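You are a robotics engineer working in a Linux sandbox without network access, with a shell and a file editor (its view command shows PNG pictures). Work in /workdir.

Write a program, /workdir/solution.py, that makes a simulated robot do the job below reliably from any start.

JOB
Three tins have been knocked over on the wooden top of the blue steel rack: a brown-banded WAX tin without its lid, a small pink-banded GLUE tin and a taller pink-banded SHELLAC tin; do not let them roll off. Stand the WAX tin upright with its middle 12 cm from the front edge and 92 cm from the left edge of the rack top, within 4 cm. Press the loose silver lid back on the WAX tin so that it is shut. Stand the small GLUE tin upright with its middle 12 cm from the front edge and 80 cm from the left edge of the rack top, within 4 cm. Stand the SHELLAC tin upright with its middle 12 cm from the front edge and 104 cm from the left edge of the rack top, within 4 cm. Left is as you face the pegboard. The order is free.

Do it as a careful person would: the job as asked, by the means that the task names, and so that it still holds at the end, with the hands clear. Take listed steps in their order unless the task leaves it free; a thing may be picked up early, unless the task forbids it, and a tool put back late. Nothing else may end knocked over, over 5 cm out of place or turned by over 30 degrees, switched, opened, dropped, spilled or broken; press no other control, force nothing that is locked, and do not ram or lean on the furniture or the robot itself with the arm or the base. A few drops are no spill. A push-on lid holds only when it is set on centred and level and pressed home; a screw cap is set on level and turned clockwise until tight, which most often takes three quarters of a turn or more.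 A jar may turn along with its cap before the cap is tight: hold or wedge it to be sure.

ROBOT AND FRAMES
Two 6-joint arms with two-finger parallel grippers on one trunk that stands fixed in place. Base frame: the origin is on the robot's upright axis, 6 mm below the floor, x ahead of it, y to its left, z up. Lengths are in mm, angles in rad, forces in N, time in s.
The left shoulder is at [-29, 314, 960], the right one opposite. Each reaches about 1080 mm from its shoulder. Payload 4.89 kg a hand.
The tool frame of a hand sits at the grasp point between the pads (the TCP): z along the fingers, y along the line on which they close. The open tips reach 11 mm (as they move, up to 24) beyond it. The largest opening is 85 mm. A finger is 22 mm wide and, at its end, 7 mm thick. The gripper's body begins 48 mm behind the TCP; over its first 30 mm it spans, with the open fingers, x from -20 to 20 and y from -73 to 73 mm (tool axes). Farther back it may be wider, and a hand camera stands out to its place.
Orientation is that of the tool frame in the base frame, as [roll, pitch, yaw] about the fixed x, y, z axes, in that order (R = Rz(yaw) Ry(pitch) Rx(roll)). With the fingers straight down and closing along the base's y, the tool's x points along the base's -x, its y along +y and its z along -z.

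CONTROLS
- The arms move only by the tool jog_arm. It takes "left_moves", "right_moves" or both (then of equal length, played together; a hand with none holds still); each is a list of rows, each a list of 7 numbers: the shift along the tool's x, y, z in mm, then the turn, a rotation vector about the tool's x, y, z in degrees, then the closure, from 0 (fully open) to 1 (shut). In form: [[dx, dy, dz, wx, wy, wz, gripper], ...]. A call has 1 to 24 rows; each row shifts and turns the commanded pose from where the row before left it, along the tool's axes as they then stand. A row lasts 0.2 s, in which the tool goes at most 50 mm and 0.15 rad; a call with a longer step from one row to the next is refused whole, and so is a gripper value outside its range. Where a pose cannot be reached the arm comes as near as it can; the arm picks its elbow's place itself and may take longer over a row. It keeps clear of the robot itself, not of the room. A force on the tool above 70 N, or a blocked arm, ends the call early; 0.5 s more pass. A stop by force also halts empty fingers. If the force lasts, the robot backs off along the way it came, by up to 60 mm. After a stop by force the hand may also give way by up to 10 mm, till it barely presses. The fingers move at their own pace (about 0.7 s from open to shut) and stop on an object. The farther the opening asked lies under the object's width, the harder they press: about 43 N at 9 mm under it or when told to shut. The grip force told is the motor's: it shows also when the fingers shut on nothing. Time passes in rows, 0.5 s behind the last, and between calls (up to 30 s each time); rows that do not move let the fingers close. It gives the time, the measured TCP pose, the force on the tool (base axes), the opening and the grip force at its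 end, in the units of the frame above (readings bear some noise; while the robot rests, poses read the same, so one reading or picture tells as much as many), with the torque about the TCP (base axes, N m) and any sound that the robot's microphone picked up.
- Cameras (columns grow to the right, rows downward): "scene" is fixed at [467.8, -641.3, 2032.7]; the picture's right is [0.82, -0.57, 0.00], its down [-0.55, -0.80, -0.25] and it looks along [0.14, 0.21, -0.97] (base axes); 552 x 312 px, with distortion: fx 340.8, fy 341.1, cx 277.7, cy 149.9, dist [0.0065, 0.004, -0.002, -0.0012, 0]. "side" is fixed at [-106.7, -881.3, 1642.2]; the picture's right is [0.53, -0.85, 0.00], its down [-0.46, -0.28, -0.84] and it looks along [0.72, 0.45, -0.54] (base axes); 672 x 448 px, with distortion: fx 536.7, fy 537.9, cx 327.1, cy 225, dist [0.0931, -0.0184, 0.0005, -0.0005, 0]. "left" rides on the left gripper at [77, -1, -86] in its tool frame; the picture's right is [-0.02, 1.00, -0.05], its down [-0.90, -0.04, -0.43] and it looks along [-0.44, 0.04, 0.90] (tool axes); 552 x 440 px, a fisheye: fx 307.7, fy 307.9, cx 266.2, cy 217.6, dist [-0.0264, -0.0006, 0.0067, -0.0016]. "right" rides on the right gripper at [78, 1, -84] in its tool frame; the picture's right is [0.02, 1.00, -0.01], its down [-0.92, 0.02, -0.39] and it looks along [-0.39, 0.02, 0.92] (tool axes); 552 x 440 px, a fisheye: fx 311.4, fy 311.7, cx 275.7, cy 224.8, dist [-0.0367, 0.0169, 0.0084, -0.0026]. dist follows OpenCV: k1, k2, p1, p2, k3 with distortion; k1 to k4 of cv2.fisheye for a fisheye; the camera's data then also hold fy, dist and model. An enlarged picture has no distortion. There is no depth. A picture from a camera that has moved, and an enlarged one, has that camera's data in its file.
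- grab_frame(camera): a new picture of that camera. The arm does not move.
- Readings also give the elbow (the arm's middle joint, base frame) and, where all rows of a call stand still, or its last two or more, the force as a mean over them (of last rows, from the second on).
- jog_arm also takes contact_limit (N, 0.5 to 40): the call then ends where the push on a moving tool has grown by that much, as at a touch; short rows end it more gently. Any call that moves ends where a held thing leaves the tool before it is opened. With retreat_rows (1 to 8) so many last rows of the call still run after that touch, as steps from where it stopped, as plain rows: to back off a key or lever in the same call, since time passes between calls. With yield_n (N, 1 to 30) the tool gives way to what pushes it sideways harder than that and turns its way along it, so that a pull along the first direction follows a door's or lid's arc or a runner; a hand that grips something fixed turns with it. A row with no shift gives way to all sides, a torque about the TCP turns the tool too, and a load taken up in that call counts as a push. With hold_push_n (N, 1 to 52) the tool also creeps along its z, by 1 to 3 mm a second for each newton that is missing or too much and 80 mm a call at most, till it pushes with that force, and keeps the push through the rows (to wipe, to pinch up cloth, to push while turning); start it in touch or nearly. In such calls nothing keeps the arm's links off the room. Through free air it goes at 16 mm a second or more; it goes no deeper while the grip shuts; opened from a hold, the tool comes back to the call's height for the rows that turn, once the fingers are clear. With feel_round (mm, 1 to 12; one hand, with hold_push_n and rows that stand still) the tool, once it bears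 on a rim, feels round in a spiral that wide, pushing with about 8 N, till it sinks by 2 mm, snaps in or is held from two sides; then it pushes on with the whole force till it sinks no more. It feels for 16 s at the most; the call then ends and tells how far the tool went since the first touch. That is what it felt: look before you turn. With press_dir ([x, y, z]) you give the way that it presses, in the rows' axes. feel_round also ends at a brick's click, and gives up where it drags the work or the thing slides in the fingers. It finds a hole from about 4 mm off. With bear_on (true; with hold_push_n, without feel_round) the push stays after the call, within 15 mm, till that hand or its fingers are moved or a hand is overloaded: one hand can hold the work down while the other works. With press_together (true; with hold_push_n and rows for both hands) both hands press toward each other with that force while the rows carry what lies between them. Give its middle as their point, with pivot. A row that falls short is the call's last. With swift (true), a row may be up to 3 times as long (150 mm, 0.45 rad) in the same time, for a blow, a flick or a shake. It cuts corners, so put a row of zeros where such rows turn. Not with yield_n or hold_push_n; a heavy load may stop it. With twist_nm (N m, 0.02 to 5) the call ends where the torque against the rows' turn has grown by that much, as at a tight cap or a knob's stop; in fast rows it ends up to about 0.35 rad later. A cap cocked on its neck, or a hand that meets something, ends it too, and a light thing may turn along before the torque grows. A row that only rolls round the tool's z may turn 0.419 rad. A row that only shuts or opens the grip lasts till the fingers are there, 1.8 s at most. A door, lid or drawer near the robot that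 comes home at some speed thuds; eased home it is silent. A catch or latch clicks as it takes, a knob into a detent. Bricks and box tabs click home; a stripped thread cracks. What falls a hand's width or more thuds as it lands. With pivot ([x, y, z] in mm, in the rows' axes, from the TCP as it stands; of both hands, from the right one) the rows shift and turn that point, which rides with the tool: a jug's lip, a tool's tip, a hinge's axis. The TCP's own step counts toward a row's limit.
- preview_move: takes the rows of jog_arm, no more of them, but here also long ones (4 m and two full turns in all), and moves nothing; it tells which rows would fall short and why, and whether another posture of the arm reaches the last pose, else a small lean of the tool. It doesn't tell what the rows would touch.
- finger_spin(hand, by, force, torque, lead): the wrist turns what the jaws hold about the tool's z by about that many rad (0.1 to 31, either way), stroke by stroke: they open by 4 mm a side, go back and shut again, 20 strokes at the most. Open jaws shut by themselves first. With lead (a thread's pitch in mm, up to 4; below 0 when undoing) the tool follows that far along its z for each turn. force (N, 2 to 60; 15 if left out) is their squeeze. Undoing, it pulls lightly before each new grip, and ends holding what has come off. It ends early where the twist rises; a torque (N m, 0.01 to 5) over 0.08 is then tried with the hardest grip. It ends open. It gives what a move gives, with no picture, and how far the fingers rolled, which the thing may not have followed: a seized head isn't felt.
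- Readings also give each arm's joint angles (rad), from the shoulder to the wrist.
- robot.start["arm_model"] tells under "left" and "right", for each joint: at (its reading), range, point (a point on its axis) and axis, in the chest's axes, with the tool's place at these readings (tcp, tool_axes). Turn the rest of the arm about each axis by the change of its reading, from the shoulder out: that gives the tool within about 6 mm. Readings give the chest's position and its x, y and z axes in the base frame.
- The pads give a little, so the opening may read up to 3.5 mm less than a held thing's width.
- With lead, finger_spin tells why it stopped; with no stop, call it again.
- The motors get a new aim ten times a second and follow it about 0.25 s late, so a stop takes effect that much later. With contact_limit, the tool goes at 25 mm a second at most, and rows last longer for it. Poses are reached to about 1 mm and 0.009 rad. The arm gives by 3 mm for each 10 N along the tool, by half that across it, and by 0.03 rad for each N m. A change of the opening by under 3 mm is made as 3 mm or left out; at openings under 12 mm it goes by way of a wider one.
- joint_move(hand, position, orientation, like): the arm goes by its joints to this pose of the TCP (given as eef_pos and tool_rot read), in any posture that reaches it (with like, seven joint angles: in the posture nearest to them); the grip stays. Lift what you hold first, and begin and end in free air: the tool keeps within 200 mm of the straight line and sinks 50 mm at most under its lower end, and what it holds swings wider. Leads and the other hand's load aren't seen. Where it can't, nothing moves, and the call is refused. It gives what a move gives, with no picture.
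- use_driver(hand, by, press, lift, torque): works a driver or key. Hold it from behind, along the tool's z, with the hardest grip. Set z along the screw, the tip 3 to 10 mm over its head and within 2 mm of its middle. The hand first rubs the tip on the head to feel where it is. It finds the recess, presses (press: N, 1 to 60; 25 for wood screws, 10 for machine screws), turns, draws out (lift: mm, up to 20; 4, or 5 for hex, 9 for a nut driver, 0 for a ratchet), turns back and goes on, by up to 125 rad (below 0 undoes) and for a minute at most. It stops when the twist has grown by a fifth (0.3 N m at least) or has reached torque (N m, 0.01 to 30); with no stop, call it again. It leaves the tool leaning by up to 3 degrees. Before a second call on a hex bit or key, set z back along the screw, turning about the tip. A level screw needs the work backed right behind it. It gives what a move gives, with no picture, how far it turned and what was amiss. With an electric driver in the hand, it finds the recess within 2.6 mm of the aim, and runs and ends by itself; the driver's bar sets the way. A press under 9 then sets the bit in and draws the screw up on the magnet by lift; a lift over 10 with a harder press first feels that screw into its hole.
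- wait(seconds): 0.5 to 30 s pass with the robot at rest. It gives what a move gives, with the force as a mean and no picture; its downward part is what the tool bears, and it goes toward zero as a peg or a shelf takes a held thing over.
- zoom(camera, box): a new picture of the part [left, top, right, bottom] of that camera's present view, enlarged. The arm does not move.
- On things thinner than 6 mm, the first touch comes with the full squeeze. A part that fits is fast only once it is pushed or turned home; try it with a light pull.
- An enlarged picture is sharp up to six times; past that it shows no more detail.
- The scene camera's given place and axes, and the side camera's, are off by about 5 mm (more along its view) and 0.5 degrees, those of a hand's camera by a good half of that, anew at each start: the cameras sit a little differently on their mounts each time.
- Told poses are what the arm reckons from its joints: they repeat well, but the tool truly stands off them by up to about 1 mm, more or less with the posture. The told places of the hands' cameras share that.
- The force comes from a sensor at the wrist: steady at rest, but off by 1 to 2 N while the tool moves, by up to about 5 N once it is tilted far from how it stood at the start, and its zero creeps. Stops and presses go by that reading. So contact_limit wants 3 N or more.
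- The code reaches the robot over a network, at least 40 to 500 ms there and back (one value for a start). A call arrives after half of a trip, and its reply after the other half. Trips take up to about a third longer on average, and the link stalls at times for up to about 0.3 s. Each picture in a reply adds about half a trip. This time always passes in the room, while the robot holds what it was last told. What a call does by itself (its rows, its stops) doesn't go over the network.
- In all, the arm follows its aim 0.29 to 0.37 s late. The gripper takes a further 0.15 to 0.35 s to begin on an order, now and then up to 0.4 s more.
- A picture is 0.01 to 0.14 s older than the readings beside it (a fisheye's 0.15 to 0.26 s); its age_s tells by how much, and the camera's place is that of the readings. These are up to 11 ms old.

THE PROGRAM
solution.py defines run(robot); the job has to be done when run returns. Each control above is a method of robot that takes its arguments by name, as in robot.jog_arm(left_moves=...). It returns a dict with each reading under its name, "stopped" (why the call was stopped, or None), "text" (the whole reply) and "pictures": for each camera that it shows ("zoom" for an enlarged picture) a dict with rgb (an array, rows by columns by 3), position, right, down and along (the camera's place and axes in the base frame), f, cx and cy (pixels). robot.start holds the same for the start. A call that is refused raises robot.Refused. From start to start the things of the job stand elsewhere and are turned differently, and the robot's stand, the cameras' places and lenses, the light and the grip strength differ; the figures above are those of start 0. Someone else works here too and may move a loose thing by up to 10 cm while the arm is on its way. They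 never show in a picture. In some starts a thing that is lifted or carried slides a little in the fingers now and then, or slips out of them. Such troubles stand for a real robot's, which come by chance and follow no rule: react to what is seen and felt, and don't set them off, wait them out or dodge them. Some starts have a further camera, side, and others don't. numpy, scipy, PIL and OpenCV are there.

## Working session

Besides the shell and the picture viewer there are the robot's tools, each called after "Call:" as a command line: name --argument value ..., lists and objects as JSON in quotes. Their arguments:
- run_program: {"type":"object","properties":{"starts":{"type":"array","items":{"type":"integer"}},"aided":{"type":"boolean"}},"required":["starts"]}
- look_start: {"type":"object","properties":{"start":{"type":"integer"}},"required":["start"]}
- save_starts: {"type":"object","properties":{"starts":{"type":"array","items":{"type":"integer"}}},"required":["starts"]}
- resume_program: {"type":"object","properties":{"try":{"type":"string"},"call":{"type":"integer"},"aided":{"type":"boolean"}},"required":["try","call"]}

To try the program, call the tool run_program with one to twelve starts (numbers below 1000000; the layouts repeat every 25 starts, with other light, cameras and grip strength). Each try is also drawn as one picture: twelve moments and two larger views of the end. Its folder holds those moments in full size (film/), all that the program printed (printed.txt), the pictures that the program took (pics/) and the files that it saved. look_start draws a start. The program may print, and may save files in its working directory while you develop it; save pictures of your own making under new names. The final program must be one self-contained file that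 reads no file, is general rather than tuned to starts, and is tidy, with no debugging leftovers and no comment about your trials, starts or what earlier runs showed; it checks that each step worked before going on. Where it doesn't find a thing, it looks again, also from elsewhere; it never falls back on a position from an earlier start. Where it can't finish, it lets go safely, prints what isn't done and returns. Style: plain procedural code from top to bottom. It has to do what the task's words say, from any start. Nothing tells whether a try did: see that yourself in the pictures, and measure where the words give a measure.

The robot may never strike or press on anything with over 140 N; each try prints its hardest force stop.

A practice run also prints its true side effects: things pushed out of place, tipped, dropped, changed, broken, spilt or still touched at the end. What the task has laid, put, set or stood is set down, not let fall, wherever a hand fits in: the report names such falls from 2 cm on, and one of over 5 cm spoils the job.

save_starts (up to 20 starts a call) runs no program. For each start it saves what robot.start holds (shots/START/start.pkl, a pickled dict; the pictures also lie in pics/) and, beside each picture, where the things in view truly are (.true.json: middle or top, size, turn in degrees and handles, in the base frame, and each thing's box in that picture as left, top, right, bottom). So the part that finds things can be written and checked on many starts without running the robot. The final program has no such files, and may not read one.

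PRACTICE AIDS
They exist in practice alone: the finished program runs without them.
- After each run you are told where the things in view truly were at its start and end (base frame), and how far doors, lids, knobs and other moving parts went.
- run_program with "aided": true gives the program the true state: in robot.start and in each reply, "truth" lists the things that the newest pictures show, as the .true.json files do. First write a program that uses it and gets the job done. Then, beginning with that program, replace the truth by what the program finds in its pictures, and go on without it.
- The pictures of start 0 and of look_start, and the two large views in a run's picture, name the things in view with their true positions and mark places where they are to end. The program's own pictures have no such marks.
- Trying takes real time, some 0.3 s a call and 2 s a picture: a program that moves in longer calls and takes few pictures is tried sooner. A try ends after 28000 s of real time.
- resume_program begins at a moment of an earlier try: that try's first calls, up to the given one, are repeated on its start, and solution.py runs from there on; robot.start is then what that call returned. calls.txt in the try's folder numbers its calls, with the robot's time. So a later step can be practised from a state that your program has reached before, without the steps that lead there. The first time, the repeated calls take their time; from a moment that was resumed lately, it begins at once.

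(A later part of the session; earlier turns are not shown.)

```bash
cd /workdir && cat src/80_plan.py
```

```text
# ---------------------------------------------------------------- planning a move

def ways_to_hold_tin(solid):
    """Tool poses, in a tin's own frame, that grip its body across the axis; and what each costs."""
    radius, half = solid["half"]
    tip, own = tip_reach(2 * radius), dict(solid, pose=np.eye(4))
    palm = np.vstack([hand_balls(2 * radius), hand_balls(FULL_OPENING)])
    palm = palm[palm[:, 2] < -32]
    keep_off = palm[:, 3] + np.interp(palm[:, 2], [-55, -35], [4, 0])
    axis = np.outer(np.arange(-half, half), Z)
    holds, costs = [], []
    for lean, side in itertools.product(np.radians(range(0, 181, 15)), (1, -1)):
        rotation = turn(Y, -lean) @ frame(-Z, side * X)
        for level in np.arange(half - 12, 11 - half, -8):
            for back in (0, 4, 8):
                hold = make_pose(rotation, level * Z) @ shift(-back * Z)
                if (distance_to(own, transform(hold, palm[:, :3])) > keep_off).all():
                    x, _, z = transform(inverse(hold), axis).T
                    touched = axis[(np.abs(x) < 11) & (z < tip) & (z > tip - 37), 2]
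                    on_body = touched < solid["lid_from"] - 3
                    if on_body.sum() >= 12:
                        seen_end_on = abs(transform(hold, CAMERA_ABOUT[None])[0, 0]) < radius + 8
                        holds.append(hold)
                        costs.append(3 * max(0, 22 - on_body.sum()) + 12 * (~on_body).sum()
                                     + 0.5 * abs(touched.mean() - 5) + 2.5 * back + 15 * seen_end_on)
                    break
    return np.array(holds), np.array(costs)


def ways_to_hold_lid(most_lean):
    """Likewise for the lid. The more the camera leans over it, the more it hides what is below."""
    leans = np.radians(range(-45, most_lean + 1, 15))
    rise = np.abs(np.sin(leans))[:, None]
    pad_ends = (PAD_OVER_TOP - LID_HEIGHT / 2 + 11 * rise) * Z - 8 * np.outer(np.sin(leans), X)
    holds = make_pose(turn(Y, leans) @ frame(-Z, -X), pad_ends)
    return backed_off(holds, tip_reach(2 * LID_RADIUS)), np.maximum(-100 * leans, 200 * leans)


def backed_off(poses, distance=STAND_OFF):
    return poses @ shift(-np.multiply.outer(distance, Z))


def access_cost(job, hand, name, poses):
    """What it costs to reach straight in to each pose that grips a thing, and the opening for it."""
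    width, solids = 2 * job["things"][name]["half"][0], surroundings(job, name)
    slant = np.abs(poses[:, 2, 1])
    best, openings = np.full(len(poses), np.inf), np.zeros(len(poses))
    for opening, extra in ((FULL_OPENING, 0), (width + 9, 30)):
        gaps, strain = np.full(len(poses), 100.0), np.zeros(len(poses))
        gaps[(best < 40) | (slant > 0.72) | (poses[:, 2, 2] > 0.1)] = -100
        for distance in np.array([0, 1, 0.2, 0.45, 0.7]) * STAND_OFF:
            left = gaps > 0
            gap, joints = clearance(job, hand, backed_off(poses[left], distance), opening, solids)
            gaps[left] = np.minimum(gaps[left], gap)
            spare = np.minimum(joints - JOINT_LOW, JOINT_HIGH - joints)
            strain[left] = np.maximum(strain[left], np.maximum(0, 0.35 - spare).sum(-1))
        cost = np.where(gaps > 0, 500 / (np.clip(gaps, 0, 25) + 2) + 120 * strain + extra, np.inf)
        openings[cost < best] = opening
        best = np.minimum(best, cost)
    return best + 250 * slant ** 2, openings


def thing_gaps(solid, poses, solids):
    """How far a cylinder in each of the poses is from each of the solids."""
    radius, half = solid["half"]
    angles, levels = grid(np.arange(24) * np.pi / 12, np.linspace(-half, half, int(half / 9) + 2)).T
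    points = transform(poses, radius * arm_plane(angles)[0] + np.outer(levels, Z))
    return np.stack([distance_to(other, points).min(-1) - other["margin"] for other in solids], -1)


def route_poses(solid, start, end, stops):
    """Poses of a thing carried to just above its end pose, and the length of that way.

    Each stop between gives x, y, the height of the thing's underside and the share of its turn.
    """
    spin = pose_step(start, end)[1]
    route = np.array([[*start[:2, 3], underside(solid, start), 0], *stops,
                      [*end[:2, 3], underside(solid, end) + CARRY_HEIGHT, 1]])
    legs = np.diff(route, axis=0) * [1, 1, 1, 70 * np.linalg.norm(spin)]
    clock = np.cumsum([0, *np.linalg.norm(legs, axis=-1) + 1e-3])
    x, y, height, share = (np.interp(np.linspace(0, clock[-1], 40), clock, c) for c in route.T)
    poses = make_pose(start[:3, :3] @ turn(spin, share), np.column_stack([x, y, 0 * x]))
    poses[:, 2, 3] = height - underside(solid, poses)
    return poses, clock[-1]


def first_routes(solid, start, move):
    """Stops to try first: straight, to one side, high, or back along the hand."""
    heights = np.array([underside(solid, pose) for pose in (start, start, move["end"])]) + CARRY_HEIGHT
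    retreat = -100 * np.outer([1, 1, 0], (start @ move["hold"])[:2, 2])
    detours = [(np.outer([0, 1, 1], [0, aside]), 0) for aside in (-70, 0, 70)]
    detours += [(0, lift) for lift in (90, 150)] + [(retreat, [0, lift, lift]) for lift in (0, 90, 150)]
    way = (move["end"] - start)[:2, 3]
    return [np.column_stack([start[:2, 3] + np.outer(shares, way) + aside, heights + lift, shares])
            for aside, lift in detours for shares in ((0, 0.4, 0.8), (0, 0.22, 0.34))]


def carry_path(job, move, start, rounds):
    """A clear way for the held thing, or None, and its cost. It is improved for at least so many rounds.

    Good ways are short and low, lead round other things rather than over them, and keep the thing
    upright and away from the front edge.
    """
    solid, solids = job["things"][move["name"]], surroundings(job, move["name"])

    def judged(stops):
        path, length = route_poses(solid, start, move["end"], stops)
        hand_gaps = path_clearance(job, move["hand"], path @ move["hold"], 2 * solid["half"][0], solids)
        gaps = np.column_stack([thing_gaps(solid, path, solids), hand_gaps])
        lack = np.maximum(0, np.clip(np.minimum(gaps[0], gaps[-1]) - 1.5, -15, 5) - gaps).max()
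        below = thing_gaps(solid, shift(np.outer(8 - gaps[:, 0], Z)) @ path, solids[1:])
        risk = ((1 + gaps[:, 0] / 25 + 2 * np.hypot(*path[:, :2, 2].T)) * np.maximum(1, (130 - path[:, 1, 3]) / 40)
                + np.clip(4 - below / 4, 0, 6).sum(-1) + np.clip(3.2 - gaps / 6, 0, 6).sum(-1) ** 2)
        return length * risk.mean() + 100 * lack + 1e4 * (lack > 0), lack == 0, stops, path

    tries = first_routes(solid, start, move)
    random = np.random.default_rng(0)
    for done in range(rounds + 8):
        cost, is_clear, stops, path = min(map(judged, tries), key=lambda result: result[0])
        if is_clear and done >= rounds:
            return path, cost
        spread = np.array([40, 40, 40, 0.3]) * (1.0, 0.5, 0.2)[done % 3]
        steps = random.normal(0, spread, (20, 3, 4)) * (random.random((20, 3, 4)) < 0.3)
        tries = [stops, *np.clip(stops + steps, [0, -80, 12, 0], [RACK_LENGTH, RACK_DEPTH, 300, 1])]
    return None, np.inf


def spun(poses, count):
    """Each pose at so many turns about its own axis."""
    return (poses[:, None] @ make_pose(turn(Z, np.arange(count) * 2 * np.pi / count), np.zeros(3))).reshape(-1, 4, 4)


def plan_move(job, name, ways, targets, target_costs):
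    """The cheapest way for one hand to take a thing to one of the target poses, or None."""
    if len(targets) == 0:
        return None
    solid, (holds, hold_costs) = job["things"][name], ways
    starts, ends = spun(solid["pose"][None], 72 if is_lying(solid) else 36), spun(targets, 18)
    grips = starts @ holds[:, None]
    picks = []
    for hand in HANDS:
        costs, openings = np.reshape(access_cost(job, hand, name, grips.reshape(-1, 4, 4)), (2, len(holds), -1))
        for failed in job["failed grips"]:
            costs += 150 * (np.abs((grips - failed) / [0.4, 0.4, 0.4, 25]).max((2, 3)) < 1)
        picks += zip(costs + hold_costs[:, None], openings, holds, [hand] * len(holds))
    best, lowest, tried = None, 1e4, 0
    for pick_costs, pick_openings, hold, hand in sorted(picks, key=lambda pick: pick[0].min()):
        if pick_costs.min() + target_costs.min() > lowest + 10 or tried == 12:
            break
        put_costs, put_openings = access_cost(job, hand, name, ends @ hold)
        pick_joints, put_joints = (solve_joints(job, hand, poses @ hold)[0] for poses in (starts, ends))
        total = (pick_costs[:, None] + put_costs + np.repeat(target_costs, 18)
                 + 8 * np.linalg.norm(pick_joints[:, None] - put_joints, axis=-1))
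        i, k = np.unravel_index(total.argmin(), total.shape)
        if total[i, k] < lowest - 5:
            move = {"name": name, "hand": hand, "hold": hold, "start": starts[i],
                    "end": ends[k], "openings": (pick_openings[i], put_openings[k])}
            tried += 1
            if carry_path(job, move, starts[i], 0)[1] < np.inf:
                best, lowest = move, total[i, k]
    return best and dict(best, cost=lowest + 0.03 * carry_path(job, best, best["start"], 4)[1])


def room_at(job, name, poses):
    """How much room a thing would have beside it at each pose on the top."""
    return thing_gaps(job["things"][name], poses, surroundings(job, name)[1:]).min(-1)


def is_placed(job, name):
    solid = job["things"].get(name)
    return (solid is not None and is_upright(solid) and underside(solid, solid["pose"]) < 12
            and np.linalg.norm(solid["pose"][:2, 3] - GOALS[name]) < 30)


def ways_to_hold(job, name):
    return ways_to_hold_lid(45) if name == "lid" else ways_to_hold_tin(job["things"][name])


def plan_to_goal(job, name):
    """Plan to put the lid on its tin, or a tin on its place (a little beside it, if need be)."""
    if name == "lid":
        return plan_move(job, name, ways_to_hold_lid(15), lid_seat(job)[None], np.zeros(1))
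    offsets = np.vstack([np.zeros(3), 20 * arm_plane(np.arange(6) * np.pi / 3)[0]])
    targets = shift([*GOALS[name], job["things"][name]["half"][1]] + offsets)
    room = room_at(job, name, targets)
    costs = 3 * np.linalg.norm(offsets, axis=-1) + 6 * np.maximum(0, 18 - room)
    return plan_move(job, name, ways_to_hold(job, name), targets[room > 5], costs[room > 5])


def awkwardness(job, name, poses):
    """How bad each pose is as a halfway place for a thing, for itself and for the other tins."""
    cost = 0.3 * np.linalg.norm(poses[:, :2, 3] - GOALS.get(name, GOALS["wax"]), axis=-1)
    cost += 100 * (1 - poses[:, 2, 2]) + 80 * np.maximum(poses[:, 1, 2], -0.6)
    cost += 2 * np.maximum(0, poses[:, 1, 3] - 130)
    for other in GOALS:
        if other != name and other in job["things"] and not is_placed(job, other):
            for spot, reach in ((GOALS[other], 85), (job["things"][other]["pose"][:2, 3], 140)):
                cost += 7 * np.maximum(0, reach - np.linalg.norm(poses[:, :2, 3] - spot, axis=-1))
    return cost


def halfway_places(job, name):
    """The best free places for a thing to stand or lie for a while, and what each costs."""
    headings = [] if name == "lid" else np.arange(12) * np.pi / 6
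    stances = [(0, 0)] + [(heading, np.pi / 2) for heading in headings]
    spots = grid(np.arange(680, 1260, 30), (75, 125))
    places = resting_poses(job["things"][name], np.array([(*spot, *stance, 0) for stance in stances for spot in spots]))
    costs = np.where(room_at(job, name, places) > 22, awkwardness(job, name, places), np.inf)
    rank = costs.reshape(len(stances), -1).argsort().argsort().ravel()
    best = (costs < np.inf) & (rank < np.where(places[:, 2, 2] > 0.5, 8, 3))
    return places[best], costs[best]


def plan_to_ease(job, name):
    """Plan to put a thing where it is easier to take."""
    targets, costs = halfway_places(job, name)
    better = costs < awkwardness(job, name, job["things"][name]["pose"][None]) - 20
    return plan_move(job, name, ways_to_hold(job, name), targets[better], costs[better] + 100)


def plan_to_make_way(job, name, blocked):
    """Plan to stand a thing aside, if it is where the hand has to be in the blocked move."""
    solid = job["things"][name]
    lanes = [box(blocked[key] @ blocked["hold"], [-60, -80, -360], [90, 80, 60]) for key in ("start", "end")]
    if thing_gaps(solid, solid["pose"][None], lanes).min() > 0:
        return None
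    targets = shift(grid(np.arange(680, 1320, 30), (55, 100, 145, 190), [solid["half"][1]]))
    targets = targets[(room_at(job, name, targets) > 18) & (thing_gaps(solid, targets, lanes).min(-1) > 0)]
    costs = awkwardness(job, name, targets)
    best = costs.argsort()[:16]
    move = plan_move(job, name, ways_to_hold(job, name), targets[best], costs[best])
    return move and dict(move, makes_way=True)


def stroke_clearance(job, hand, name, poses, step):
    """How much room the hand has to roll a tin by a step, setting out from each of the poses."""
    solid, solids = job["things"][name], surroundings(job, name)
    gaps = np.full(len(poses), 25.0)
    for done in (0 * step, step):
        tin, above = dict(solid, pose=shift(done) @ solid["pose"]), shift(2 * done) @ poses
        gaps[clearance(job, hand, above, 0, [tin])[0] < ROLL_HOVER - 3] = 0
        for tools, opening in ((shift(-ROLL_HOVER * Z) @ above, 0), (above, 0),
                               (backed_off(above, 35), 0), (backed_off(above), FULL_OPENING)):
            left = gaps > 0
            gaps[left] = np.minimum(gaps[left], clearance(job, hand, tools[left], opening, solids)[0])
    return gaps


def plan_to_roll(job, name):
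    """Plan to roll a lying tin toward the open by one stroke of a fingertip, or None."""
    solid = job["things"][name]
    start = solid["pose"]
    if not is_lying(solid) or underside(solid, start) > 12:
        return None
    steps = np.outer([0, 1, -1], ROLL_STEP * unit(np.cross(Z, start[:3, 2])))
    ends = shift(steps) @ start
    room = room_at(job, name, ends)
    merit = np.minimum(room, 25) / 2 - np.maximum(np.abs(ends[:, 1, 3] - 120), 50)
    choice = np.argmax(merit - 100 * (room < min(room[0], 3)) + [1, 0, 0])
    if choice == 0:
        return None
    heading, lean, roll = np.radians(grid(range(0, 360, 15), (0, 30, 50, 62, 70, 78, 86), range(0, 360, 30))).T
    rotations = turn(Z, heading) @ turn(Y, lean) @ frame(-Z, X) @ turn(Z, roll)
    tips = grid((-11, 11), (-7, 7), [tip_reach(0)]) @ np.swapaxes(rotations, 1, 2)
    lowest = tips[np.arange(len(tips)), tips[..., 2].argmin(1)]
    poses = make_pose(rotations, start[:3, 3] + (solid["half"][0] + ROLL_HOVER) * Z - steps[choice] / 2 - lowest)
    gaps = np.array([stroke_clearance(job, hand, name, poses, steps[choice]) for hand in HANDS])
    side, best = np.unravel_index(gaps.argmax(), gaps.shape)
    if gaps.max() <= 0:
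        return None
    return {"cost": 700 + 500 / (gaps.max() + 2), "name": name, "hand": HANDS[side], "openings": (0, 0),
            "hold": inverse(start) @ poses[best], "start": start, "end": ends[choice]}


def cheapest(moves):
    return min(filter(None, moves), key=lambda move: move["cost"], default=None)


def lid_seat(job):
    wax = job["things"]["wax"]
    return shift(wax["pose"][:3, 3] + (wax["half"][1] + LID_HEIGHT / 2) * Z)
```

```bash
cd /workdir && cat src/90_act.py; cat build.py ed.py odd.sh
```

```text
# ---------------------------------------------------------------- handling

def is_holding(job, move):
    return -14 < opening_now(job, move["hand"]) - 2 * job["things"][move["name"]]["half"][0] < 3


def close_in(job, move):
    """Bring the hand up to a thing, looking on the way whether all is still as it was."""
    hand, name = move["hand"], move["name"]
    job["things"][name]["pose"] = move["start"]
    park(job, other_hand(hand))
    path = free_path(job, hand, backed_off(move["start"] @ move["hold"]))
    if path is None:
        job["failed grips"].append(move["start"] @ move["hold"])
        return False
    wary = job["failures"].count(name) < 3
    near = np.argmax(np.linalg.norm((path - path[-1])[:, :3, 3], axis=-1) < 80)
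    if not follow(job, hand, path[:near + 1], 30) or wary and not is_unchanged(job, take_view(job, hand)):
        return False
    arrived = follow(job, hand, path[near:], 20)
    set_grip(job, hand, move["openings"][0])
    for distance in STAND_OFF - np.array([0, 20, 35]):
        aim = backed_off(job["things"][name]["pose"] @ move["hold"], distance)
        arrived = arrived and follow(job, hand, [aim], 5, contact_limit=5)
        view = take_view(job, hand)
        if not arrived or not confirm(job, view, name) or wary and not is_unchanged(job, view):
            follow(job, hand, path[near:][::-1], 20)
            set_grip(job, hand, FULL_OPENING)
            return False
    return True


def reach_in(job, move):
    """Go the last bit to a thing, gently; tell whether the hand got there."""
    aim = job["things"][move["name"]]["pose"] @ move["hold"]
    follow(job, move["hand"], [aim], 4, contact_limit=5)
    return distance_left(job, move["hand"], aim) < 5


def pick_up(job, move):
    """Grip the thing before the hand; tell whether the fingers hold it."""
    hand = move["hand"]
    move["tare"] = load_on(job, hand)
    if reach_in(job, move):
        set_grip(job, hand, 0)
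        if is_holding(job, move):
            return True
    job["failed grips"].append(move["start"] @ move["hold"])
    let_go(job, hand, move["openings"][0])
    return False


def let_go(job, hand, opening):
    """Open the fingers and draw the hand back as far as there is room."""
    set_grip(job, hand, opening)
    path = backed_off(tool_now(job, hand), np.linspace(0, STAND_OFF, 16))
    gaps = clearance(job, hand, path, opening, furniture())[0]
    follow(job, hand, path[np.minimum.accumulate(gaps) >= min(gaps[0], 0) - 5], 12)
    set_grip(job, hand, FULL_OPENING)


def lower(job, hand, depth):
    """Go down until something bears the hand or its load, twice at the same height."""
    bottom = shift(-depth * Z) @ tool_now(job, hand)
    for _ in range(6):
        height = tool_now(job, hand)[2, 3]
        if follow(job, hand, [bottom], 2, contact_limit=4):
            return False
        if height - tool_now(job, hand)[2, 3] < 2:
            break
    return True


def aim_anew(job, move, targets, target_costs):
    """End a move under way at the best of the target poses; tell whether one suits the present hold."""
    hand, ends = move["hand"], spun(targets, 36)
    costs, openings = access_cost(job, hand, move["name"], ends @ move["hold"])
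    if not (costs < np.inf).any():
        return False
    way = np.linalg.norm(solve_joints(job, hand, ends @ move["hold"])[0] - joints_now(job, hand), axis=-1)
    best = np.argmin(costs + np.repeat(target_costs, 36) + 40 * way)
    move.update(end=ends[best], openings=(move["openings"][0], openings[best]))
    return True


def carry(job, move):
    """Take the held thing to just above its end pose, feeling and looking on the way whether it slides."""
    hand, bumps = move["hand"], 0
    for _ in range(8):
        held = inverse(move["hold"])
        path = carry_path(job, move, tool_now(job, hand) @ held, 15)[0]
        if path is None:
            return False
        for leg, push in zip(np.split(path @ move["hold"], (4, 16, 28)), (10, 4, 4, 4)):
            arrived = follow(job, hand, leg, 5, 0.05, contact_limit=push)
            if not is_holding(job, move):
                return False
            shows = look_in_hand(job, take_view(job, hand), move)
            slid = (np.linalg.norm(pose_step(held, inverse(move["hold"])), axis=-1) > (7, 0.12)).any()
            if slid or not arrived:
                break
        error = job["things"][move["name"]]["pose"] - move["end"]
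        if np.linalg.norm(error[:2, 3]) < 10 and np.linalg.norm(error[:3, 2]) < 0.14:
            return True
        bumps += not slid
        if bumps > 2 or not shows or slid and not aim_anew(job, move, move["end"][None], [0]):
            return False
    return False


def put_down(job, move):
    """Lower the held thing until it rests and let go of it; tell whether it stays as it was put."""
    hand, solid = move["hand"], job["things"][move["name"]]
    pose = tool_now(job, hand) @ inverse(move["hold"])
    rests = lower(job, hand, underside(solid, pose) + 30)
    pose = tool_now(job, hand) @ inverse(move["hold"])
    axis = pose[:3, 2] * (Z if abs(pose[2, 2]) > 0.7 else X + Y)
    solid["pose"] = make_pose(frame(axis, pose[:3, 0]), pose[:3, 3])
    let_go(job, hand, move["openings"][1])
    return rests and confirm(job, take_view(job, hand), move["name"])


def give_up(job, move):
    """Put the held thing down at a free place; if it is lost, only draw the hand back."""
    if is_holding(job, move) and aim_anew(job, move, *halfway_places(job, move["name"])):
        carry(job, move)
    if is_holding(job, move):
        put_down(job, move)
    else:
        let_go(job, move["hand"], opening_now(job, move["hand"]))


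def centre_lid(job, move):
    """Bring the held lid level and centred just above the tin's rim, going by both in one picture."""
    hand = move["hand"]
    for _ in range(5):
        view = take_view(job, hand)
        if not look_in_hand(job, view, move) or not confirm(job, view, "wax"):
            return False
        lid = job["things"]["lid"]["pose"]
        aim = make_pose(frame(Z, lid[:3, 0]), lid_seat(job)[:3, 3] + LID_HOVER * Z)
        if np.linalg.norm((aim - lid)[:3, 3] * [1, 1, 0.2]) < 0.8 and lid[2, 2] > np.cos(0.025):
            break
        if not follow(job, hand, [aim @ move["hold"]], 6, 0.04):
            return False
    return is_holding(job, move)


def has_snapped(job):
    return "snap" in job["heard"] or "click" in job["heard"]


def press_down(job, hand, force, stroke=np.zeros(3)):
    """Press straight down, also through a stroke. The arm gives most along the tool."""
    axes = tool_now(job, hand)[:3, :3]
    count = 24 if stroke.any() else 10
    jog(job, hand, [[*stroke @ axes / count, 0, 0, 0]] * count,
        hold_push_n=force, press_dir=unit(-axes[2] * [0.5, 0.5, 1]).tolist())


def press_home(job, move):
    """Press the lid that rests on the tin, harder if need be; tell whether it was heard to snap."""
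    hand = move["hand"]
    press_down(job, hand, 22)
    press_down(job, hand, 2)
    if has_snapped(job):
        return True
    tool = tool_now(job, hand)
    fingertips = tip_reach(0) * Z - np.clip(40 * tool[2, 0], -10, 10) * X
    above = make_pose(tool[:3, :3], lid_seat(job)[:3, 3] + (LID_HEIGHT / 2 + 15) * Z) @ shift(-fingertips)
    set_grip(job, hand, FULL_OPENING)
    if follow(job, hand, [above], 10):
        set_grip(job, hand, 0)
        if lower(job, hand, 25):
            press_down(job, hand, 52)
            press_down(job, hand, 2)
        follow(job, hand, [above], 6)
    return has_snapped(job)


def put_lid_on(job, move):
    """Set the held lid on the WAX tin and press it home; tell whether that shut the tin."""
    hand = move["hand"]
    job["heard"] = ""
    tin_hangs_on = move["start"][2, 3] > TINS["wax"][1] and load_on(job, hand) - move["tare"] > 3
    if not (tin_hangs_on or centre_lid(job, move)) or not lower(job, hand, LID_HOVER + 13):
        give_up(job, move)
        return False
    job["shut"] = press_home(job, move) or tin_hangs_on
    let_go(job, hand, FULL_OPENING)
    job["things"]["lid"]["pose"] = lid_seat(job)
    if job["shut"]:
        pose = shift(LID_HEIGHT / 2 * Z) @ job["things"]["wax"]["pose"]
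        job["things"]["wax"].update(appearance("wax", True)[0], pose=pose)
        del job["things"]["lid"]
    return job["shut"] and confirm(job, take_view(job, hand), "wax")


def roll(job, move):
    """Roll the lying tin before the hand under a fingertip; tell whether it went along."""
    hand, solid = move["hand"], job["things"][move["name"]]
    step = (move["end"] - move["start"])[:3, 3]
    touches = reach_in(job, move) and lower(job, hand, ROLL_HOVER + 10)
    if touches:
        press_down(job, hand, 6, 2 * step)
        solid["pose"] = shift(step) @ solid["pose"]
        follow(job, hand, [shift(ROLL_HOVER * Z) @ tool_now(job, hand)], 2)
    let_go(job, hand, 0)
    return touches and confirm(job, take_view(job, hand), move["name"])


def make_move(job, move):
    """Carry out a planned move; tell whether it went as planned."""
    if not close_in(job, move):
        return False
    if move["openings"] == (0, 0):
        return roll(job, move)
    if not pick_up(job, move):
        return False
    if not carry(job, move):
        give_up(job, move)
        return False
    onto_tin = move["name"] == "lid" and move["end"][2, 3] > LID_HEIGHT
    return put_lid_on(job, move) if onto_tin else put_down(job, move)


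# ---------------------------------------------------------------- the job

def left_to_do(job):
    return [name for name in GOALS if not is_placed(job, name)] + ([] if job["shut"] else ["lid"])


def best_step(job, name):
    """The best move for a thing, or None; and a guess at what it takes to finish with the thing."""
    move = direct = plan_to_goal(job, name)
    if not direct or direct["cost"] > 280:
        move = cheapest([direct, plan_to_ease(job, name)]) or plan_to_roll(job, name)
    return move, move["cost"] + 200 * (move is not direct) if move else 3000


def movable_now(job):
    """The things that are in view and whose turn may come next."""
    return [name for name in left_to_do(job)
            if name in job["things"] and (name != "lid" or is_placed(job, "wax"))]


def clearing_moves(job, name):
    """Moves that take a tin or the lid out of the way of a thing that can't be moved."""
    others = [other for other in (*TINS, "lid") if other != name and other in job["things"]]
    for group in [[other] for other in others] + [others]:
        rest = {key: solid for key, solid in job["things"].items() if key not in group}
        if name != "lid" or "wax" in rest:
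            blocked = best_step(dict(job, things=rest), name)[0]
            yield from (plan_to_make_way(job, other, blocked) for other in group if blocked)


def next_move(job):
    """The move that is easiest, counting what it leaves to do and earlier failures; or None."""
    def outlook(move):
        name = move["name"]
        after = dict(job, things={**job["things"], name: dict(job["things"][name], pose=move["end"])})
        later = sum(best_step(after, other)[1] for other in movable_now(after) if other in TINS)
        return 1.2 * move["cost"] + later + 150 * job["failures"].count(name) ** 2 + 2000 * (name in job["set aside"])

    moves = []
    for name in movable_now(job):
        move = best_step(job, name)[0]
        if move:
            moves.append(move)
        elif job["undone"] < 4:
            moves += filter(None, clearing_moves(job, name))
    return min(moves, key=outlook) if len(moves) > 1 else cheapest(moves)


def work(job):
    """Survey the top and move things until a fresh survey shows the job done."""
    idle = 0
    while idle < 3 and job["surveys"] < 15:
        idle += 1
        if not survey(job) or idle < 3 and not {*left_to_do(job), "carton"} <= set(job["things"]):
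            continue
        if not left_to_do(job):
            return
        for _ in range(12):
            move = next_move(job)
            if not move:
                break
            idle = 0
            job["undone"] += move["name"] not in left_to_do(job)
            job["set aside"] = job["set aside"] + [move["name"]] if "makes_way" in move else []
            if not make_move(job, move):
                job["failures"].append(move["name"])
                break


def run(robot):
    job = {"robot": robot, "state": robot.start, "rack": np.eye(4), "rack match": 0.0, "things": {},
           "opening": dict.fromkeys(HANDS, FULL_OPENING), "heard": "", "shut": False, "surveys": 0,
           "undone": 0, "set aside": [], "failures": [], "failed grips": []}
    job["mount"] = {hand: find_mount(job, hand, robot.start["pictures"][hand]) for hand in HANDS}
    if find_rack(job):
        work(job)
        for hand in HANDS:
            park(job, hand)
    for name in left_to_do(job):
        print("Not done:", "the WAX tin is not shut." if name == "lid" else f"the {name.upper()} tin is not on its place.")
import sys,glob
parts=sorted(glob.glob('/workdir/src/[0-9]*.py'))
txt=''.join(open(p).read() for p in parts)
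open('/workdir/lib.py','w').write(txt)
for extra in sys.argv[1:]: txt+='\n\n'+open(extra).read()
open('/workdir/solution.py','w').write(txt)
import re,glob
def sub(old,new):
    hits=[f for f in sorted(glob.glob('/workdir/src/*.py')) if old in open(f).read()]
    assert len(hits)==1 and open(hits[0]).read().count(old)==1,(old,hits)
    t=open(hits[0]).read(); open(hits[0],'w').write(t.replace(old,new))
def func(name,new):
    for f in sorted(glob.glob('/workdir/src/*.py')):
        t=open(f).read(); m=re.search(r'^def '+name+r'\(.*?(?=\n\n\n|\n*\Z)',t,re.S|re.M)
        if m:
            new=new.strip('\n'); a=m.start()-(0 if new else 3)
            open(f,'w').write(t[:a]+new+t[m.end():]); return
    raise KeyError(name)
#!/bin/bash
# odd.sh NNN : the unusual lines of each log of a batch
for d in runs/$1_start${2:-*}; do echo "== $d"; awk '/MOVE/{mv=$0; next} /FAILED|BUMP|SLID|STOPPED|False|NO PLAN|HEARD|Traceback/{ if($0 ~ /HEARD jog_arm snap/){s++; next} if($0 ~ /FAILED close_in|=> False/) {f=1; if(mv!=""){print mv; mv=""}; next} if(mv!=""){print mv; mv=""} print} /SURVEY/{last=$0; if(f){print; f=0; last=""}} END{print "snaps",s+0, last}' $d/log.txt | sed 's/  */ /g' | cut -c1-175; done
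```

```bash
cd /workdir && cat dev/rec.py; cat rv.py; cat t_hand.py
```

```text
import pickle, time, sys, types, traceback
sys.modules['lib']=types.ModuleType('lib')
for _f in (box_outline,cylinder_outline): _f.__module__='lib'; setattr(sys.modules['lib'],_f.__name__,_f)
np.set_printoptions(suppress=True,precision=1,linewidth=200)
LOG=open('log.txt','w'); REC={'surveys':[],'confirm':[],'inhand':[],'fails':[]}; G={'truth':[],'job':None,'n':0}
def log(*a): print(f"[{G['job']['state']['t'] if G['job'] else 0:.0f}s #{G['n']}]",*a,file=LOG,flush=True)
class Spy:
    def __init__(s,r): s.r=r; s.start=r.start; s.Refused=r.Refused
    def __getattr__(s,n):
        def f(**k):
            o=getattr(s.r,n)(**k); G['n']+=1
            if n=='grab_frame': G['truth']=o.get('truth',[])
            if o.get('heard'): log('  HEARD',n,o['heard'])
            h='left' if 'left_moves' in k else 'right'
            if o.get('stopped') and 'as much as was asked' not in o['stopped']: log('  STOPPED',o['stopped'][:150],o[h+'_opening'])
            if o.get('stopped') and G.get('carry'): log('  BUMP',k.get('contact_limit'),o['stopped'][:18],len(k[h+'_moves']),G['job']['state'][h+'_wrist_force'],o[h+'_wrist_force'],o[h+'_opening'])
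            if 'hold_push_n' in k: log('  press',k['hold_push_n'],o[h+'_wrist_force'],o[h+'_eef_pos'],o[h+'_opening'])
            return o
        return f
def true_c(job,name):
    T={t['name']:t for t in G['truth'] if 'centre' in t}; k='wax tin lid' if name=='lid' else name+' tin'
    if k not in T: return None
    return transform(inverse(job['rack']),np.array([T[k]['centre']],float))[0],T[k]['tilt']
def err(job,name):
    t=true_c(job,name); s=job['things'].get(name)
    if t is None or s is None: return ''
    c=s['pose'][:3,3]-(0 if name=='lid' else (s['half'][1]-TINS[name][1]/2))*s['pose'][:3,2]
    return f"err {c-t[0]} tilt {np.degrees(np.arccos(min(1,s['pose'][2,2]))):.1f}/{t[1]}"
def slim(v):
    o={k:x for k,x in v.items() if k not in('tone','is','free')}; o['free']=v['free']>0.5; return o
def copyjob(job): return pickle.loads(pickle.dumps({k:({a:b for a,b in v.items() if a not in('pictures',)} if k=='state' else v) for k,v in job.items() if k!='robot'}))
def where(s): return f"{np.int32(s['pose'][:3,3])}"+('' if s['pose'][2,2]>.9 else f"L{np.degrees(np.arctan2(s['pose'][1,2],s['pose'][0,2])):.0f}" if s['pose'][2,2]>-.9 else 'INV')
def wrap(name,after=None,before=None):
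    f=globals()[name]
    def g(*a,**k):
        b=before(*a) if before else None
        r=f(*a,**k)
        if after: after(r,b,*a)
        return r
    globals()[name]=g
wrap('find_rack',before=lambda job:G.update(job=job))
wrap('take_view',lambda r,b,job,h:r.update(truth=G['truth'],hand=h,n=G['n']))
wrap('fit_edges',lambda r,b,*a:G.update(match=r['match'],fits=G.get('fits',0)+1,best=max(G.get('best',0),r['match'])))
def _ft(r,b,views,lidded):
    REC['surveys'].append(dict(views=[slim(v) for v in views],job=copyjob(G['job']),things=pickle.loads(pickle.dumps(r))))
    log('SURVEY',' '.join(f"{n[:4]}{where(s)}{s['match']:.2f}" if 'candle' not in n else 'c' for n,s in r.items()),f"rack {G['job']['rack match']:.2f}")
wrap('find_things',_ft)
def _cf(r,b,job,view,name):
    REC['confirm'].append(dict(view=slim(view),job=b,name=name,ok=r))
    log('  confirm',name,r,f"{G['match']:.2f}",'moved',(job['things'][name]['pose']-b['things'][name]['pose'])[:3,3],err(job,name))
wrap('confirm',_cf,lambda job,v,n:copyjob(job))
def _ih(r,b,job,view,move):
    REC['inhand'].append(dict(view=slim(view),job=b[0],move=b[1],ok=r)); d,w=pose_step(inverse(b[1]['hold']),inverse(move['hold']))
    log('  in hand',move['name'],r,f"{G['best']:.2f} x{G['fits']}",d,f'{np.degrees(np.linalg.norm(w)):.1f}°',err(job,move['name']),where(job['things'][move['name']]),'SLID'*int(np.linalg.norm(d)>6 or np.linalg.norm(w)>.1))
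wrap('look_in_hand',_ih,lambda job,v,m:(G.update(fits=0,best=0),(copyjob(job),dict(m)))[1])
def _mm0(job,m):
    H=m['hold']; log('MOVE',m['name'],m['hand'],f"cost {m['cost']:.0f} lean {np.degrees(np.arccos(-H[2,2])):.0f} z{H[2,3]:.0f}",m['openings'][0],where({'pose':m['start']}),'->',where({'pose':m['end']})); return copyjob(job)
def _mm(r,b,job,m):
    log('  =>',r); G.setdefault('sum',[]).append(m['name'][0]+m['hand'][0].upper()+'~'*(m['openings']==(0,0))+('' if r else '!'))
wrap('make_move',_mm,_mm0)
def _nm(r,b,job):
    if r is None and left_to_do(job): log('NO PLAN',left_to_do(job)); REC['fails'].append(copyjob(job)); G.setdefault('sum',[]).append('noplan')
wrap('next_move',_nm)
for _n in ('pick_up','carry','lower','centre_lid','park','travel','close_in','press_home','is_unchanged'):
    wrap(_n,(lambda n:lambda r,b,*a:None if r else log('  FAILED',n))(_n))
wrap('lower',lambda r,b,job,h,d:log('  lowered',f'{b-tool_now(job,h)[2,3]:.1f} of {d:.1f}',opening_now(job,h)),lambda job,h,d:tool_now(job,h)[2,3])
wrap('set_grip',lambda r,b,job,h,o:log('  shut',opening_now(job,h),job['state'][h+'_finger_force'],job['state'][h+'_wrist_force']) if o==0 else None)
wrap('carry',lambda *a:G.update(carry=0),lambda *a:G.update(carry=1))
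_run=run
def run(robot):
    REC['start']=robot.start
    try: _run(Spy(robot))
    except Exception: log(traceback.format_exc()); print('CRASH',traceback.format_exc()[-300:])
    finally:
        pickle.dump(REC,open('rec.pkl','wb')); print(' '.join(G.get('sum',[])),'surveys',len(REC['surveys']))
import pickle,glob,sys
from lib import *
np.set_printoptions(suppress=True,precision=1,linewidth=200)
def rec(run): return pickle.load(open(f'/workdir/runs/{run}/rec.pkl','rb'))
def fat(v): return dict(v,tone=tones(v['rgb'],.9),free=np.float32(v['free']))
def true_c(job,view,name):
    T={t['name']:t for t in view['truth'] if 'centre' in t}; k='wax tin lid' if name=='lid' else name+' tin'
    return (transform(inverse(job['rack']),np.array([T[k]['centre']],float))[0],T[k]['tilt']) if k in T else (None,None)
def body_c(name,s): return s['pose'][:3,3]-(0 if name=='lid' else (s['half'][1]-TINS[name][1]/2))*s['pose'][:3,2]
def draw(v,things,col=(0,255,0),im=None):
    im=v['rgb'][:,:,::-1].copy() if im is None else im
    for s in things:
        eye=transform(inverse(s['pose']),v['pose'][None,:3,3])[0]
        e=(cylinder_outline if len(s['half'])==2 else box_outline)(s,eye)
        for q in project(v,transform(s['pose'],e[:,:3])): cv2.circle(im,tuple(np.int32(q*8)),7,col,-1,cv2.LINE_AA,3)
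    return im
def sheet(ims,n=3,f='/tmp/a.png',k=1):
    ims=[np.ascontiguousarray(i[::-1,::-1]) for i in ims]; ims+=[0*ims[0]]*(-len(ims)%n)
    cv2.imwrite(f,cv2.resize(np.vstack([np.hstack(ims[i:i+n]) for i in range(0,len(ims),n)]),None,fx=k,fy=k,interpolation=cv2.INTER_AREA))
from rv import *
import time,lib
def cases(pat,hard=True):
    for r in sorted(glob.glob(f'runs/{pat}/rec.pkl')):
        for c in pickle.load(open(r,'rb'))['inhand']:
            job,m=c['job'],c['move']; n=m['name']; t,tilt=true_c(job,c['view'],n)
            if t is None: continue
            lidded=job['shut']; s=dict(appearance(n,lidded)[0],pose=tool_now(job,m['hand'])@inverse(m['hold'])); job['things'][n]=s
            e=np.linalg.norm(body_c(n,s)-t); a=abs(np.degrees(np.arccos(min(1,s['pose'][2,2])))-tilt)
            if (e>6 or a>5)==hard: yield r.split('/')[1],c
def check(label,c):
    job,m=pickle.loads(pickle.dumps(c['job'])),dict(c['move']); n=m['name']; t,tilt=true_c(job,c['view'],n); M=[]
    f=lib.fit_edges; lib.fit_edges=lambda *a:(M.append(f(*a)),M[-1])[1]; t0=time.time()
    e0=np.linalg.norm(body_c(n,job['things'][n])-t)
    ok=lib.look_in_hand(job,fat(c['view']),m); lib.fit_edges=f; s=job['things'][n]; T=tool_now(job,m['hand'])
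    E=np.array([np.linalg.norm(body_c(n,dict(x,pose=T@x['pose']))-t) for x in M]); Q=np.array([x['match'] for x in M])
    return f"{label} #{c['view']['n']} {n} off {e0:.0f} {ok} err {np.linalg.norm(body_c(n,s)-t):.1f} tilt {np.degrees(np.arccos(min(1,s['pose'][2,2]))):.0f}/{tilt} right {Q[E<8].max(initial=0):.2f}x{(E<8).sum()} wrong {Q[E>=8].max(initial=0):.2f} n{len(M)} {time.time()-t0:.1f}s",draw(c['view'],[s])
if __name__=='__main__':
    if sys.argv[1:]: pickle.dump(list(cases(sys.argv[1])),open('/tmp/hard.pkl','wb'))
    R=[check(*c) for c in pickle.load(open('/tmp/hard.pkl','rb'))]
    print('\n'.join(r[0] for r in R)); sheet([r[1] for r in R],4,k=.6)
```

```bash
cd /workdir && python build.py && tail -5 solution.py && rm -rf /tmp/src_022 && cp -r src /tmp/src_022
```

```text
        work(job)
        for hand in HANDS:
            park(job, hand)
    for name in left_to_do(job):
        print("Not done:", "the WAX tin is not shut." if name == "lid" else f"the {name.upper()} tin is not on its place.")
```

Call:
run_program --starts '[300,301,302]'

```text
start 300: the program ran to its end; ended at 356 s after 145 calls; force stops 0; side effects: none; picture: runs/023_start300/film.png
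truly, at the start (base frame, mm): wax tin middle [715.0, -246.0, 969.0], turned -90.0 degrees; steel rack top top [730.0, -434.0, 821.0], turned -90.0 degrees; glue tin middle [630.0, -246.0, 945.0], turned -90.0 degrees; shellac tin middle [660.0, -822.0, 855.0], turned -94.0 degrees; glue tin lid middle [630.0, -246.0, 988.0], turned -90.0 degrees
truly, at the end (base frame, mm): wax tin middle [671.0, -508.0, 881.0], turned -124.0 degrees; steel rack top top [730.0, -434.0, 821.0], turned -90.0 degrees; glue tin middle [670.0, -389.0, 858.0], turned -103.0 degrees; shellac tin middle [672.0, -630.0, 875.0], turned -110.0 degrees

start 301: the program ran to its end; ended at 491 s after 177 calls; force stops 0; side effects: none; picture: runs/023_start301/film.png
truly, at the start (base frame, mm): wax tin middle [692.0, -284.0, 958.0], turned -95.0 degrees; steel rack top top [692.0, -473.0, 808.0], turned -95.0 degrees; glue tin middle [607.0, -278.0, 934.0], turned -95.0 degrees; shellac tin middle [580.0, -986.0, 862.0], turned -95.0 degrees; glue tin lid middle [607.0, -278.0, 977.0], turned -95.0 degrees; webbing roll middle [808.0, -548.0, 1296.0], turned 78.0 degrees; chalk paint tin lid middle [808.0, -399.0, 1135.0], turned -89.0 degrees
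truly, at the end (base frame, mm): wax tin middle [631.0, -546.0, 869.0], turned -130.0 degrees; steel rack top top [692.0, -473.0, 808.0], turned -95.0 degrees; glue tin middle [635.0, -426.0, 845.0], turned -117.0 degrees; shellac tin middle [617.0, -666.0, 862.0], turned -50.0 degrees

start 302: the program ran to its end; ended at 370 s after 176 calls; force stops 0; side effects: none; picture: runs/023_start302/film.png
truly, at the start (base frame, mm): wax tin middle [771.0, 309.0, 842.0], turned -118.0 degrees; steel rack top top [832.0, 233.0, 809.0], turned -45.0 degrees; glue tin middle [627.0, 294.0, 846.0], turned -45.0 degrees; shellac tin middle [995.0, -28.0, 863.0], turned -45.0 degrees; chalk paint tin lid middle [708.0, 508.0, 1136.0], turned 24.0 degrees; chalk paint tin lid middle [619.0, 596.0, 1136.0], turned -68.0 degrees
truly, at the end (base frame, mm): wax tin middle [841.0, 139.0, 869.0], turned 50.0 degrees; steel rack top top [832.0, 233.0, 809.0], turned -45.0 degrees; glue tin middle [755.0, 223.0, 846.0], turned -139.0 degrees; shellac tin middle [927.0, 54.0, 863.0], turned 27.0 degrees; chalk paint tin lid middle [619.0, 596.0, 1136.0], turned -68.0 degrees; chalk paint tin lid middle [708.0, 508.0, 1136.0], turned 24.0 degrees; chalk paint tin middle [619.0, 596.0, 1073.0], turned -68.0 degrees
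```

View /workdir/runs/023_start302/film.png

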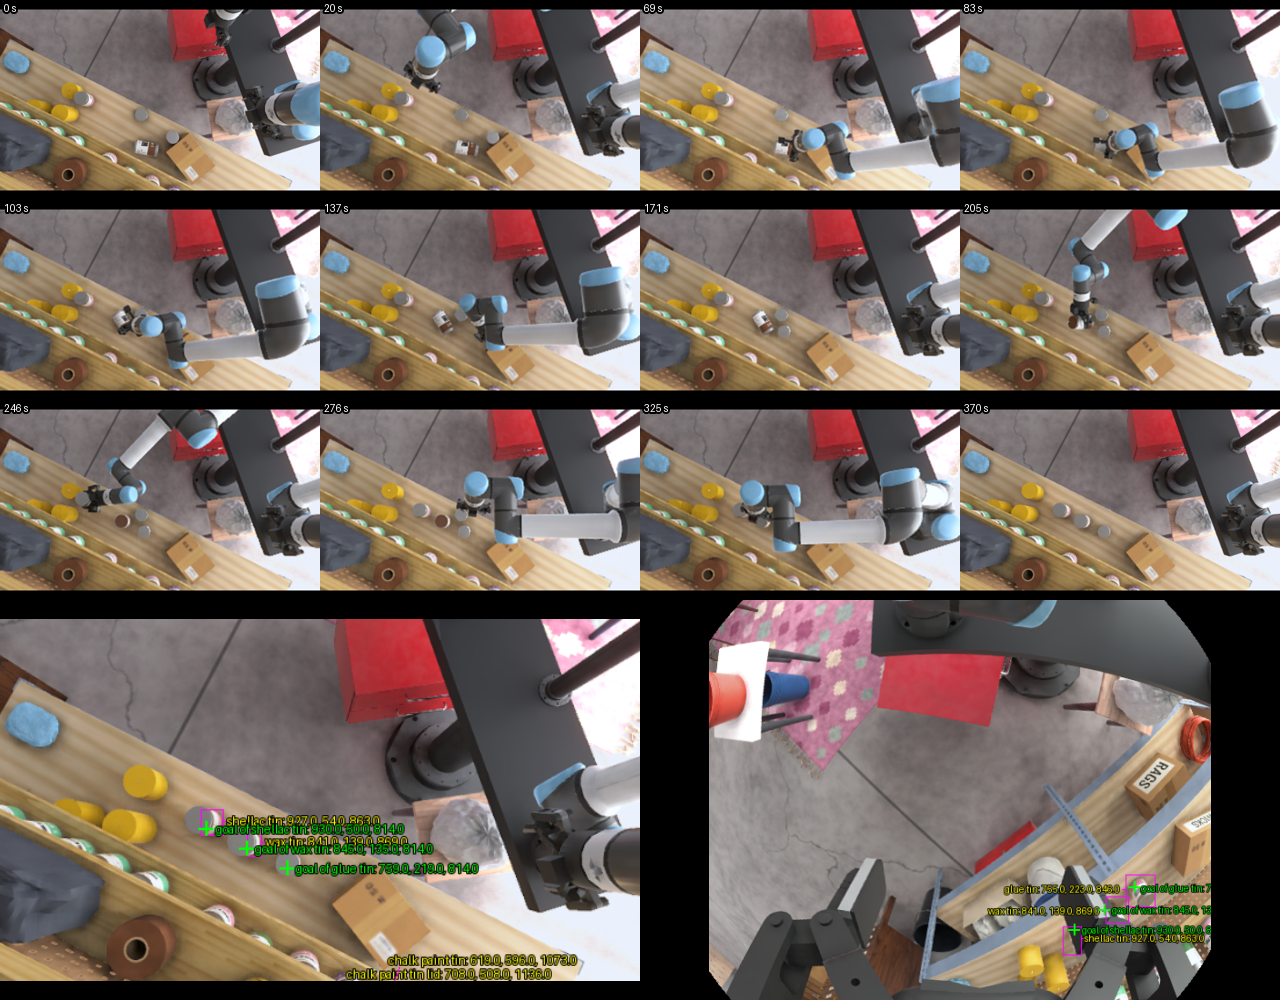

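```bash
cd /workdir && ls runs/023_start302 && cat runs/023_start302/printed.txt && for s in 202 212 213 224; do ./odd.sh 022 $s; done
```

```text
calls.txt
film
film.png
pics
printed.txt
solution.py
== runs/022_start202
[25s #15] MOVE wax left cost 381 lean 105 z-8 85.0 [752 192 32]L16 -> [920 125 33]L-30
[87s #33] BUMP 4 stopped in row 9 ( 14 [0.0, -0.6, -4.6] [-0.4, -1.1, 1.2] 67.2
[90s #34] in hand wax True 0.98 x941 [20.9 -0.6 0.9] 0.0° err [ 1.7 -0.6 -1.3] tilt 90.1/90 [775 167 34]L11 SLID
[103s #36] in hand wax True 0.97 x1 [ 2.2 0.3 -0. ] 7.9° err [ 2.5 0.3 -1.3] tilt 97.8/98 [781 164 43]L13 SLID
[127s #50] MOVE glue left cost 120 lean 45 z9 85.0 [658 79 44] -> [800 120 42]
[170s #67] in hand glue True 0.96 x876 [ 5.6 -0. -16. ] 2.1° err [-0.8 1.2 -1.4] tilt 2.8/0 [715 95 45] SLID
snaps 1 [388s #182] SURVEY wax[920 123 71]0.91 shel[1041 118 64]0.85 glue[800 117 43]0.85 c c c cart[533 133 41]0.95 rack 0.93
== runs/022_start212
[26s #15] MOVE shellac right cost 109 lean 60 z11 85.0 [1111 175 34]L-176 -> [1040 120 62]
[78s #31] STOPPED stopped in row 12 (right hand): the held thing left the tool; the commanded pose is now the measured one 0.0
[78s #31] BUMP 4 stopped in row 12 12 [0.5, -1.1, -3.9] [-0.4, -5.4, 15.7] 0.0
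[82s #31] FAILED carry
[83s #33] STOPPED stopped in row 1 (right hand): the held thing left the tool; the commanded pose is now the measured one 0.0
[114s #48] SURVEY shel[1083 171 33]L-1740.92 wax[620 195 146]0.93 glue[633 103 128]0.91 lid[855 49 8]0.98 c c c cart[543 128 42]0.90 rack 0.91
[114s #48] MOVE wax right cost 174 lean 30 z32 85.0 [620 195 146] -> [920 120 60]
[170s #64] in hand wax False 0.64 x811 [0. 0. 0.] 0.0° err [ 1.3 0.9 -0.7] tilt 0.4/0 [637 183 161] 
[170s #65] BUMP 4 stopped in row 3 ( 22 [0.9, -2.1, -3.5] [0.7, -2.7, 1.7] 66.8
[180s #66] in hand wax False 0.61 x811 [0. 0. 0.] 0.0° err [ 1.2 -0.6 15.5] tilt 0.3/0 [639 182 163] 
[180s #66] FAILED carry
[192s #68] in hand wax False 0.66 x811 [0. 0. 0.] 0.0° err [ 1.1 0.2 15.3] tilt 0.1/0 [662 178 164] 
[206s #70] in hand wax True 0.76 x811 [ 1.5 0.5 -16. ] 0.5° err [ 0.4 1.2 -0.5] tilt 0.4/0 [739 156 102] SLID
[218s #73] BUMP 4 stopped in row 12 13 [1.2, -2.3, -3.4] [0.7, -4.3, 0.5] 67.2
[228s #74] in hand wax True 1.00 x681 [ -0.1 -1.5 -27.7] 0.2° err [ 1.7 0.9 -1.2] tilt 0.7/1 [797 153 61] SLID
[284s #102] SURVEY shel[1083 170 36]L-1740.93 glue[634 103 129]0.89 wax[922 123 63]0.90 lid[856 48 10]0.94 c c c cart[543 129 42]0.88 rack 0.91
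snaps 1 [512s #213] SURVEY wax[922 124 72]0.90 shel[1042 119 65]0.85 glue[799 118 44]0.88 c c c cart[543 129 42]0.89 rack 0.91
== runs/022_start213
[26s #15] MOVE wax right cost 103 lean 30 z32 85.0 [728 156 34]L0 -> [920 120 60]
[83s #32] BUMP 4 stopped in row 6 ( 16 [-2.2, -1.1, -3.7] [-2.4, -1.0, 0.7] 65.9
[86s #33] in hand wax True 0.99 x811 [24.1 -0.6 2.9] 7.5° err [ 1.8 -0.3 0.3] tilt 91.0/90 [757 161 35]L2 SLID
[97s #35] in hand wax True 0.90 x538 [5. 0.4 1.1] 8.8° err [ 0.7 -0.7 0.1] tilt 82.3/81 [768 161 44]L1 SLID
[108s #37] in hand wax True 0.86 x369 [4.5 0.3 1.8] 9.4° err [ 0.5 -0.1 -0. ] tilt 72.8/72 [780 158 52]L0 SLID
[115s #39] in hand wax True 0.84 x499 [ 6.4 -0.1 -0.3] 8.3° err [-0.9 0.1 -3.7] tilt 64.4/63 [789 152 55]L-1 SLID
[131s #46] BUMP 4 stopped in row 10 10 [-0.9, -0.7, -5.0] [-0.9, 3.1, 6.2] 38.5
[134s #46] FAILED carry
[166s #63] SURVEY shel[1246 131 35]L1630.88 wax[928 134 63]0.89 glue[686 69 29]L30.89 lid[854 48 9]0.95 c c c cart[549 118 42]0.87 rack 0.93
[242s #91] MOVE shellac right cost 117 lean 75 z3 85.0 [1246 131 35]L163 -> [1040 120 62]
[282s #112] BUMP 4 stopped in row 11 16 [-2.3, -1.4, -3.0] [-2.0, -0.6, 0.1] 64.4
[285s #113] in hand shellac True 1.00 x1123 [ -5.2 -0.1 -18. ] 3.9° err [-1.5 0.3 0.1] tilt 1.5/0 [1079 123 65] SLID
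snaps 1 [397s #174] SURVEY shel[1044 117 66]0.88 wax[928 132 74]0.86 glue[801 116 46]0.83 c c c cart[549 118 42]0.90 rack 0.93
== runs/022_start224
[23s #15] MOVE wax right cost 108 lean 30 z32 85.0 [624 156 145] -> [920 120 60]
[78s #31] in hand wax False 0.67 x811 [0. 0. 0.] 0.0° err [ 0. 1. -1.4] tilt 0.1/0 [645 158 156] 
[165s #71] MOVE shellac right cost 121 lean 45 z32 85.0 [1188 145 64] -> [1040 120 62]
[194s #87] in hand shellac True 1.00 x967 [ -4.8 0.1 -10. ] 2.7° err [ 0.3 -1.2 -0.8] tilt 2.6/0 [1182 142 62] SLID
snaps 1 [302s #148] SURVEY shel[1038 122 63]0.92 wax[920 119 70]0.89 glue[800 118 43]0.88 c c c cart[534 112 41]0.93 rack 0.96
```

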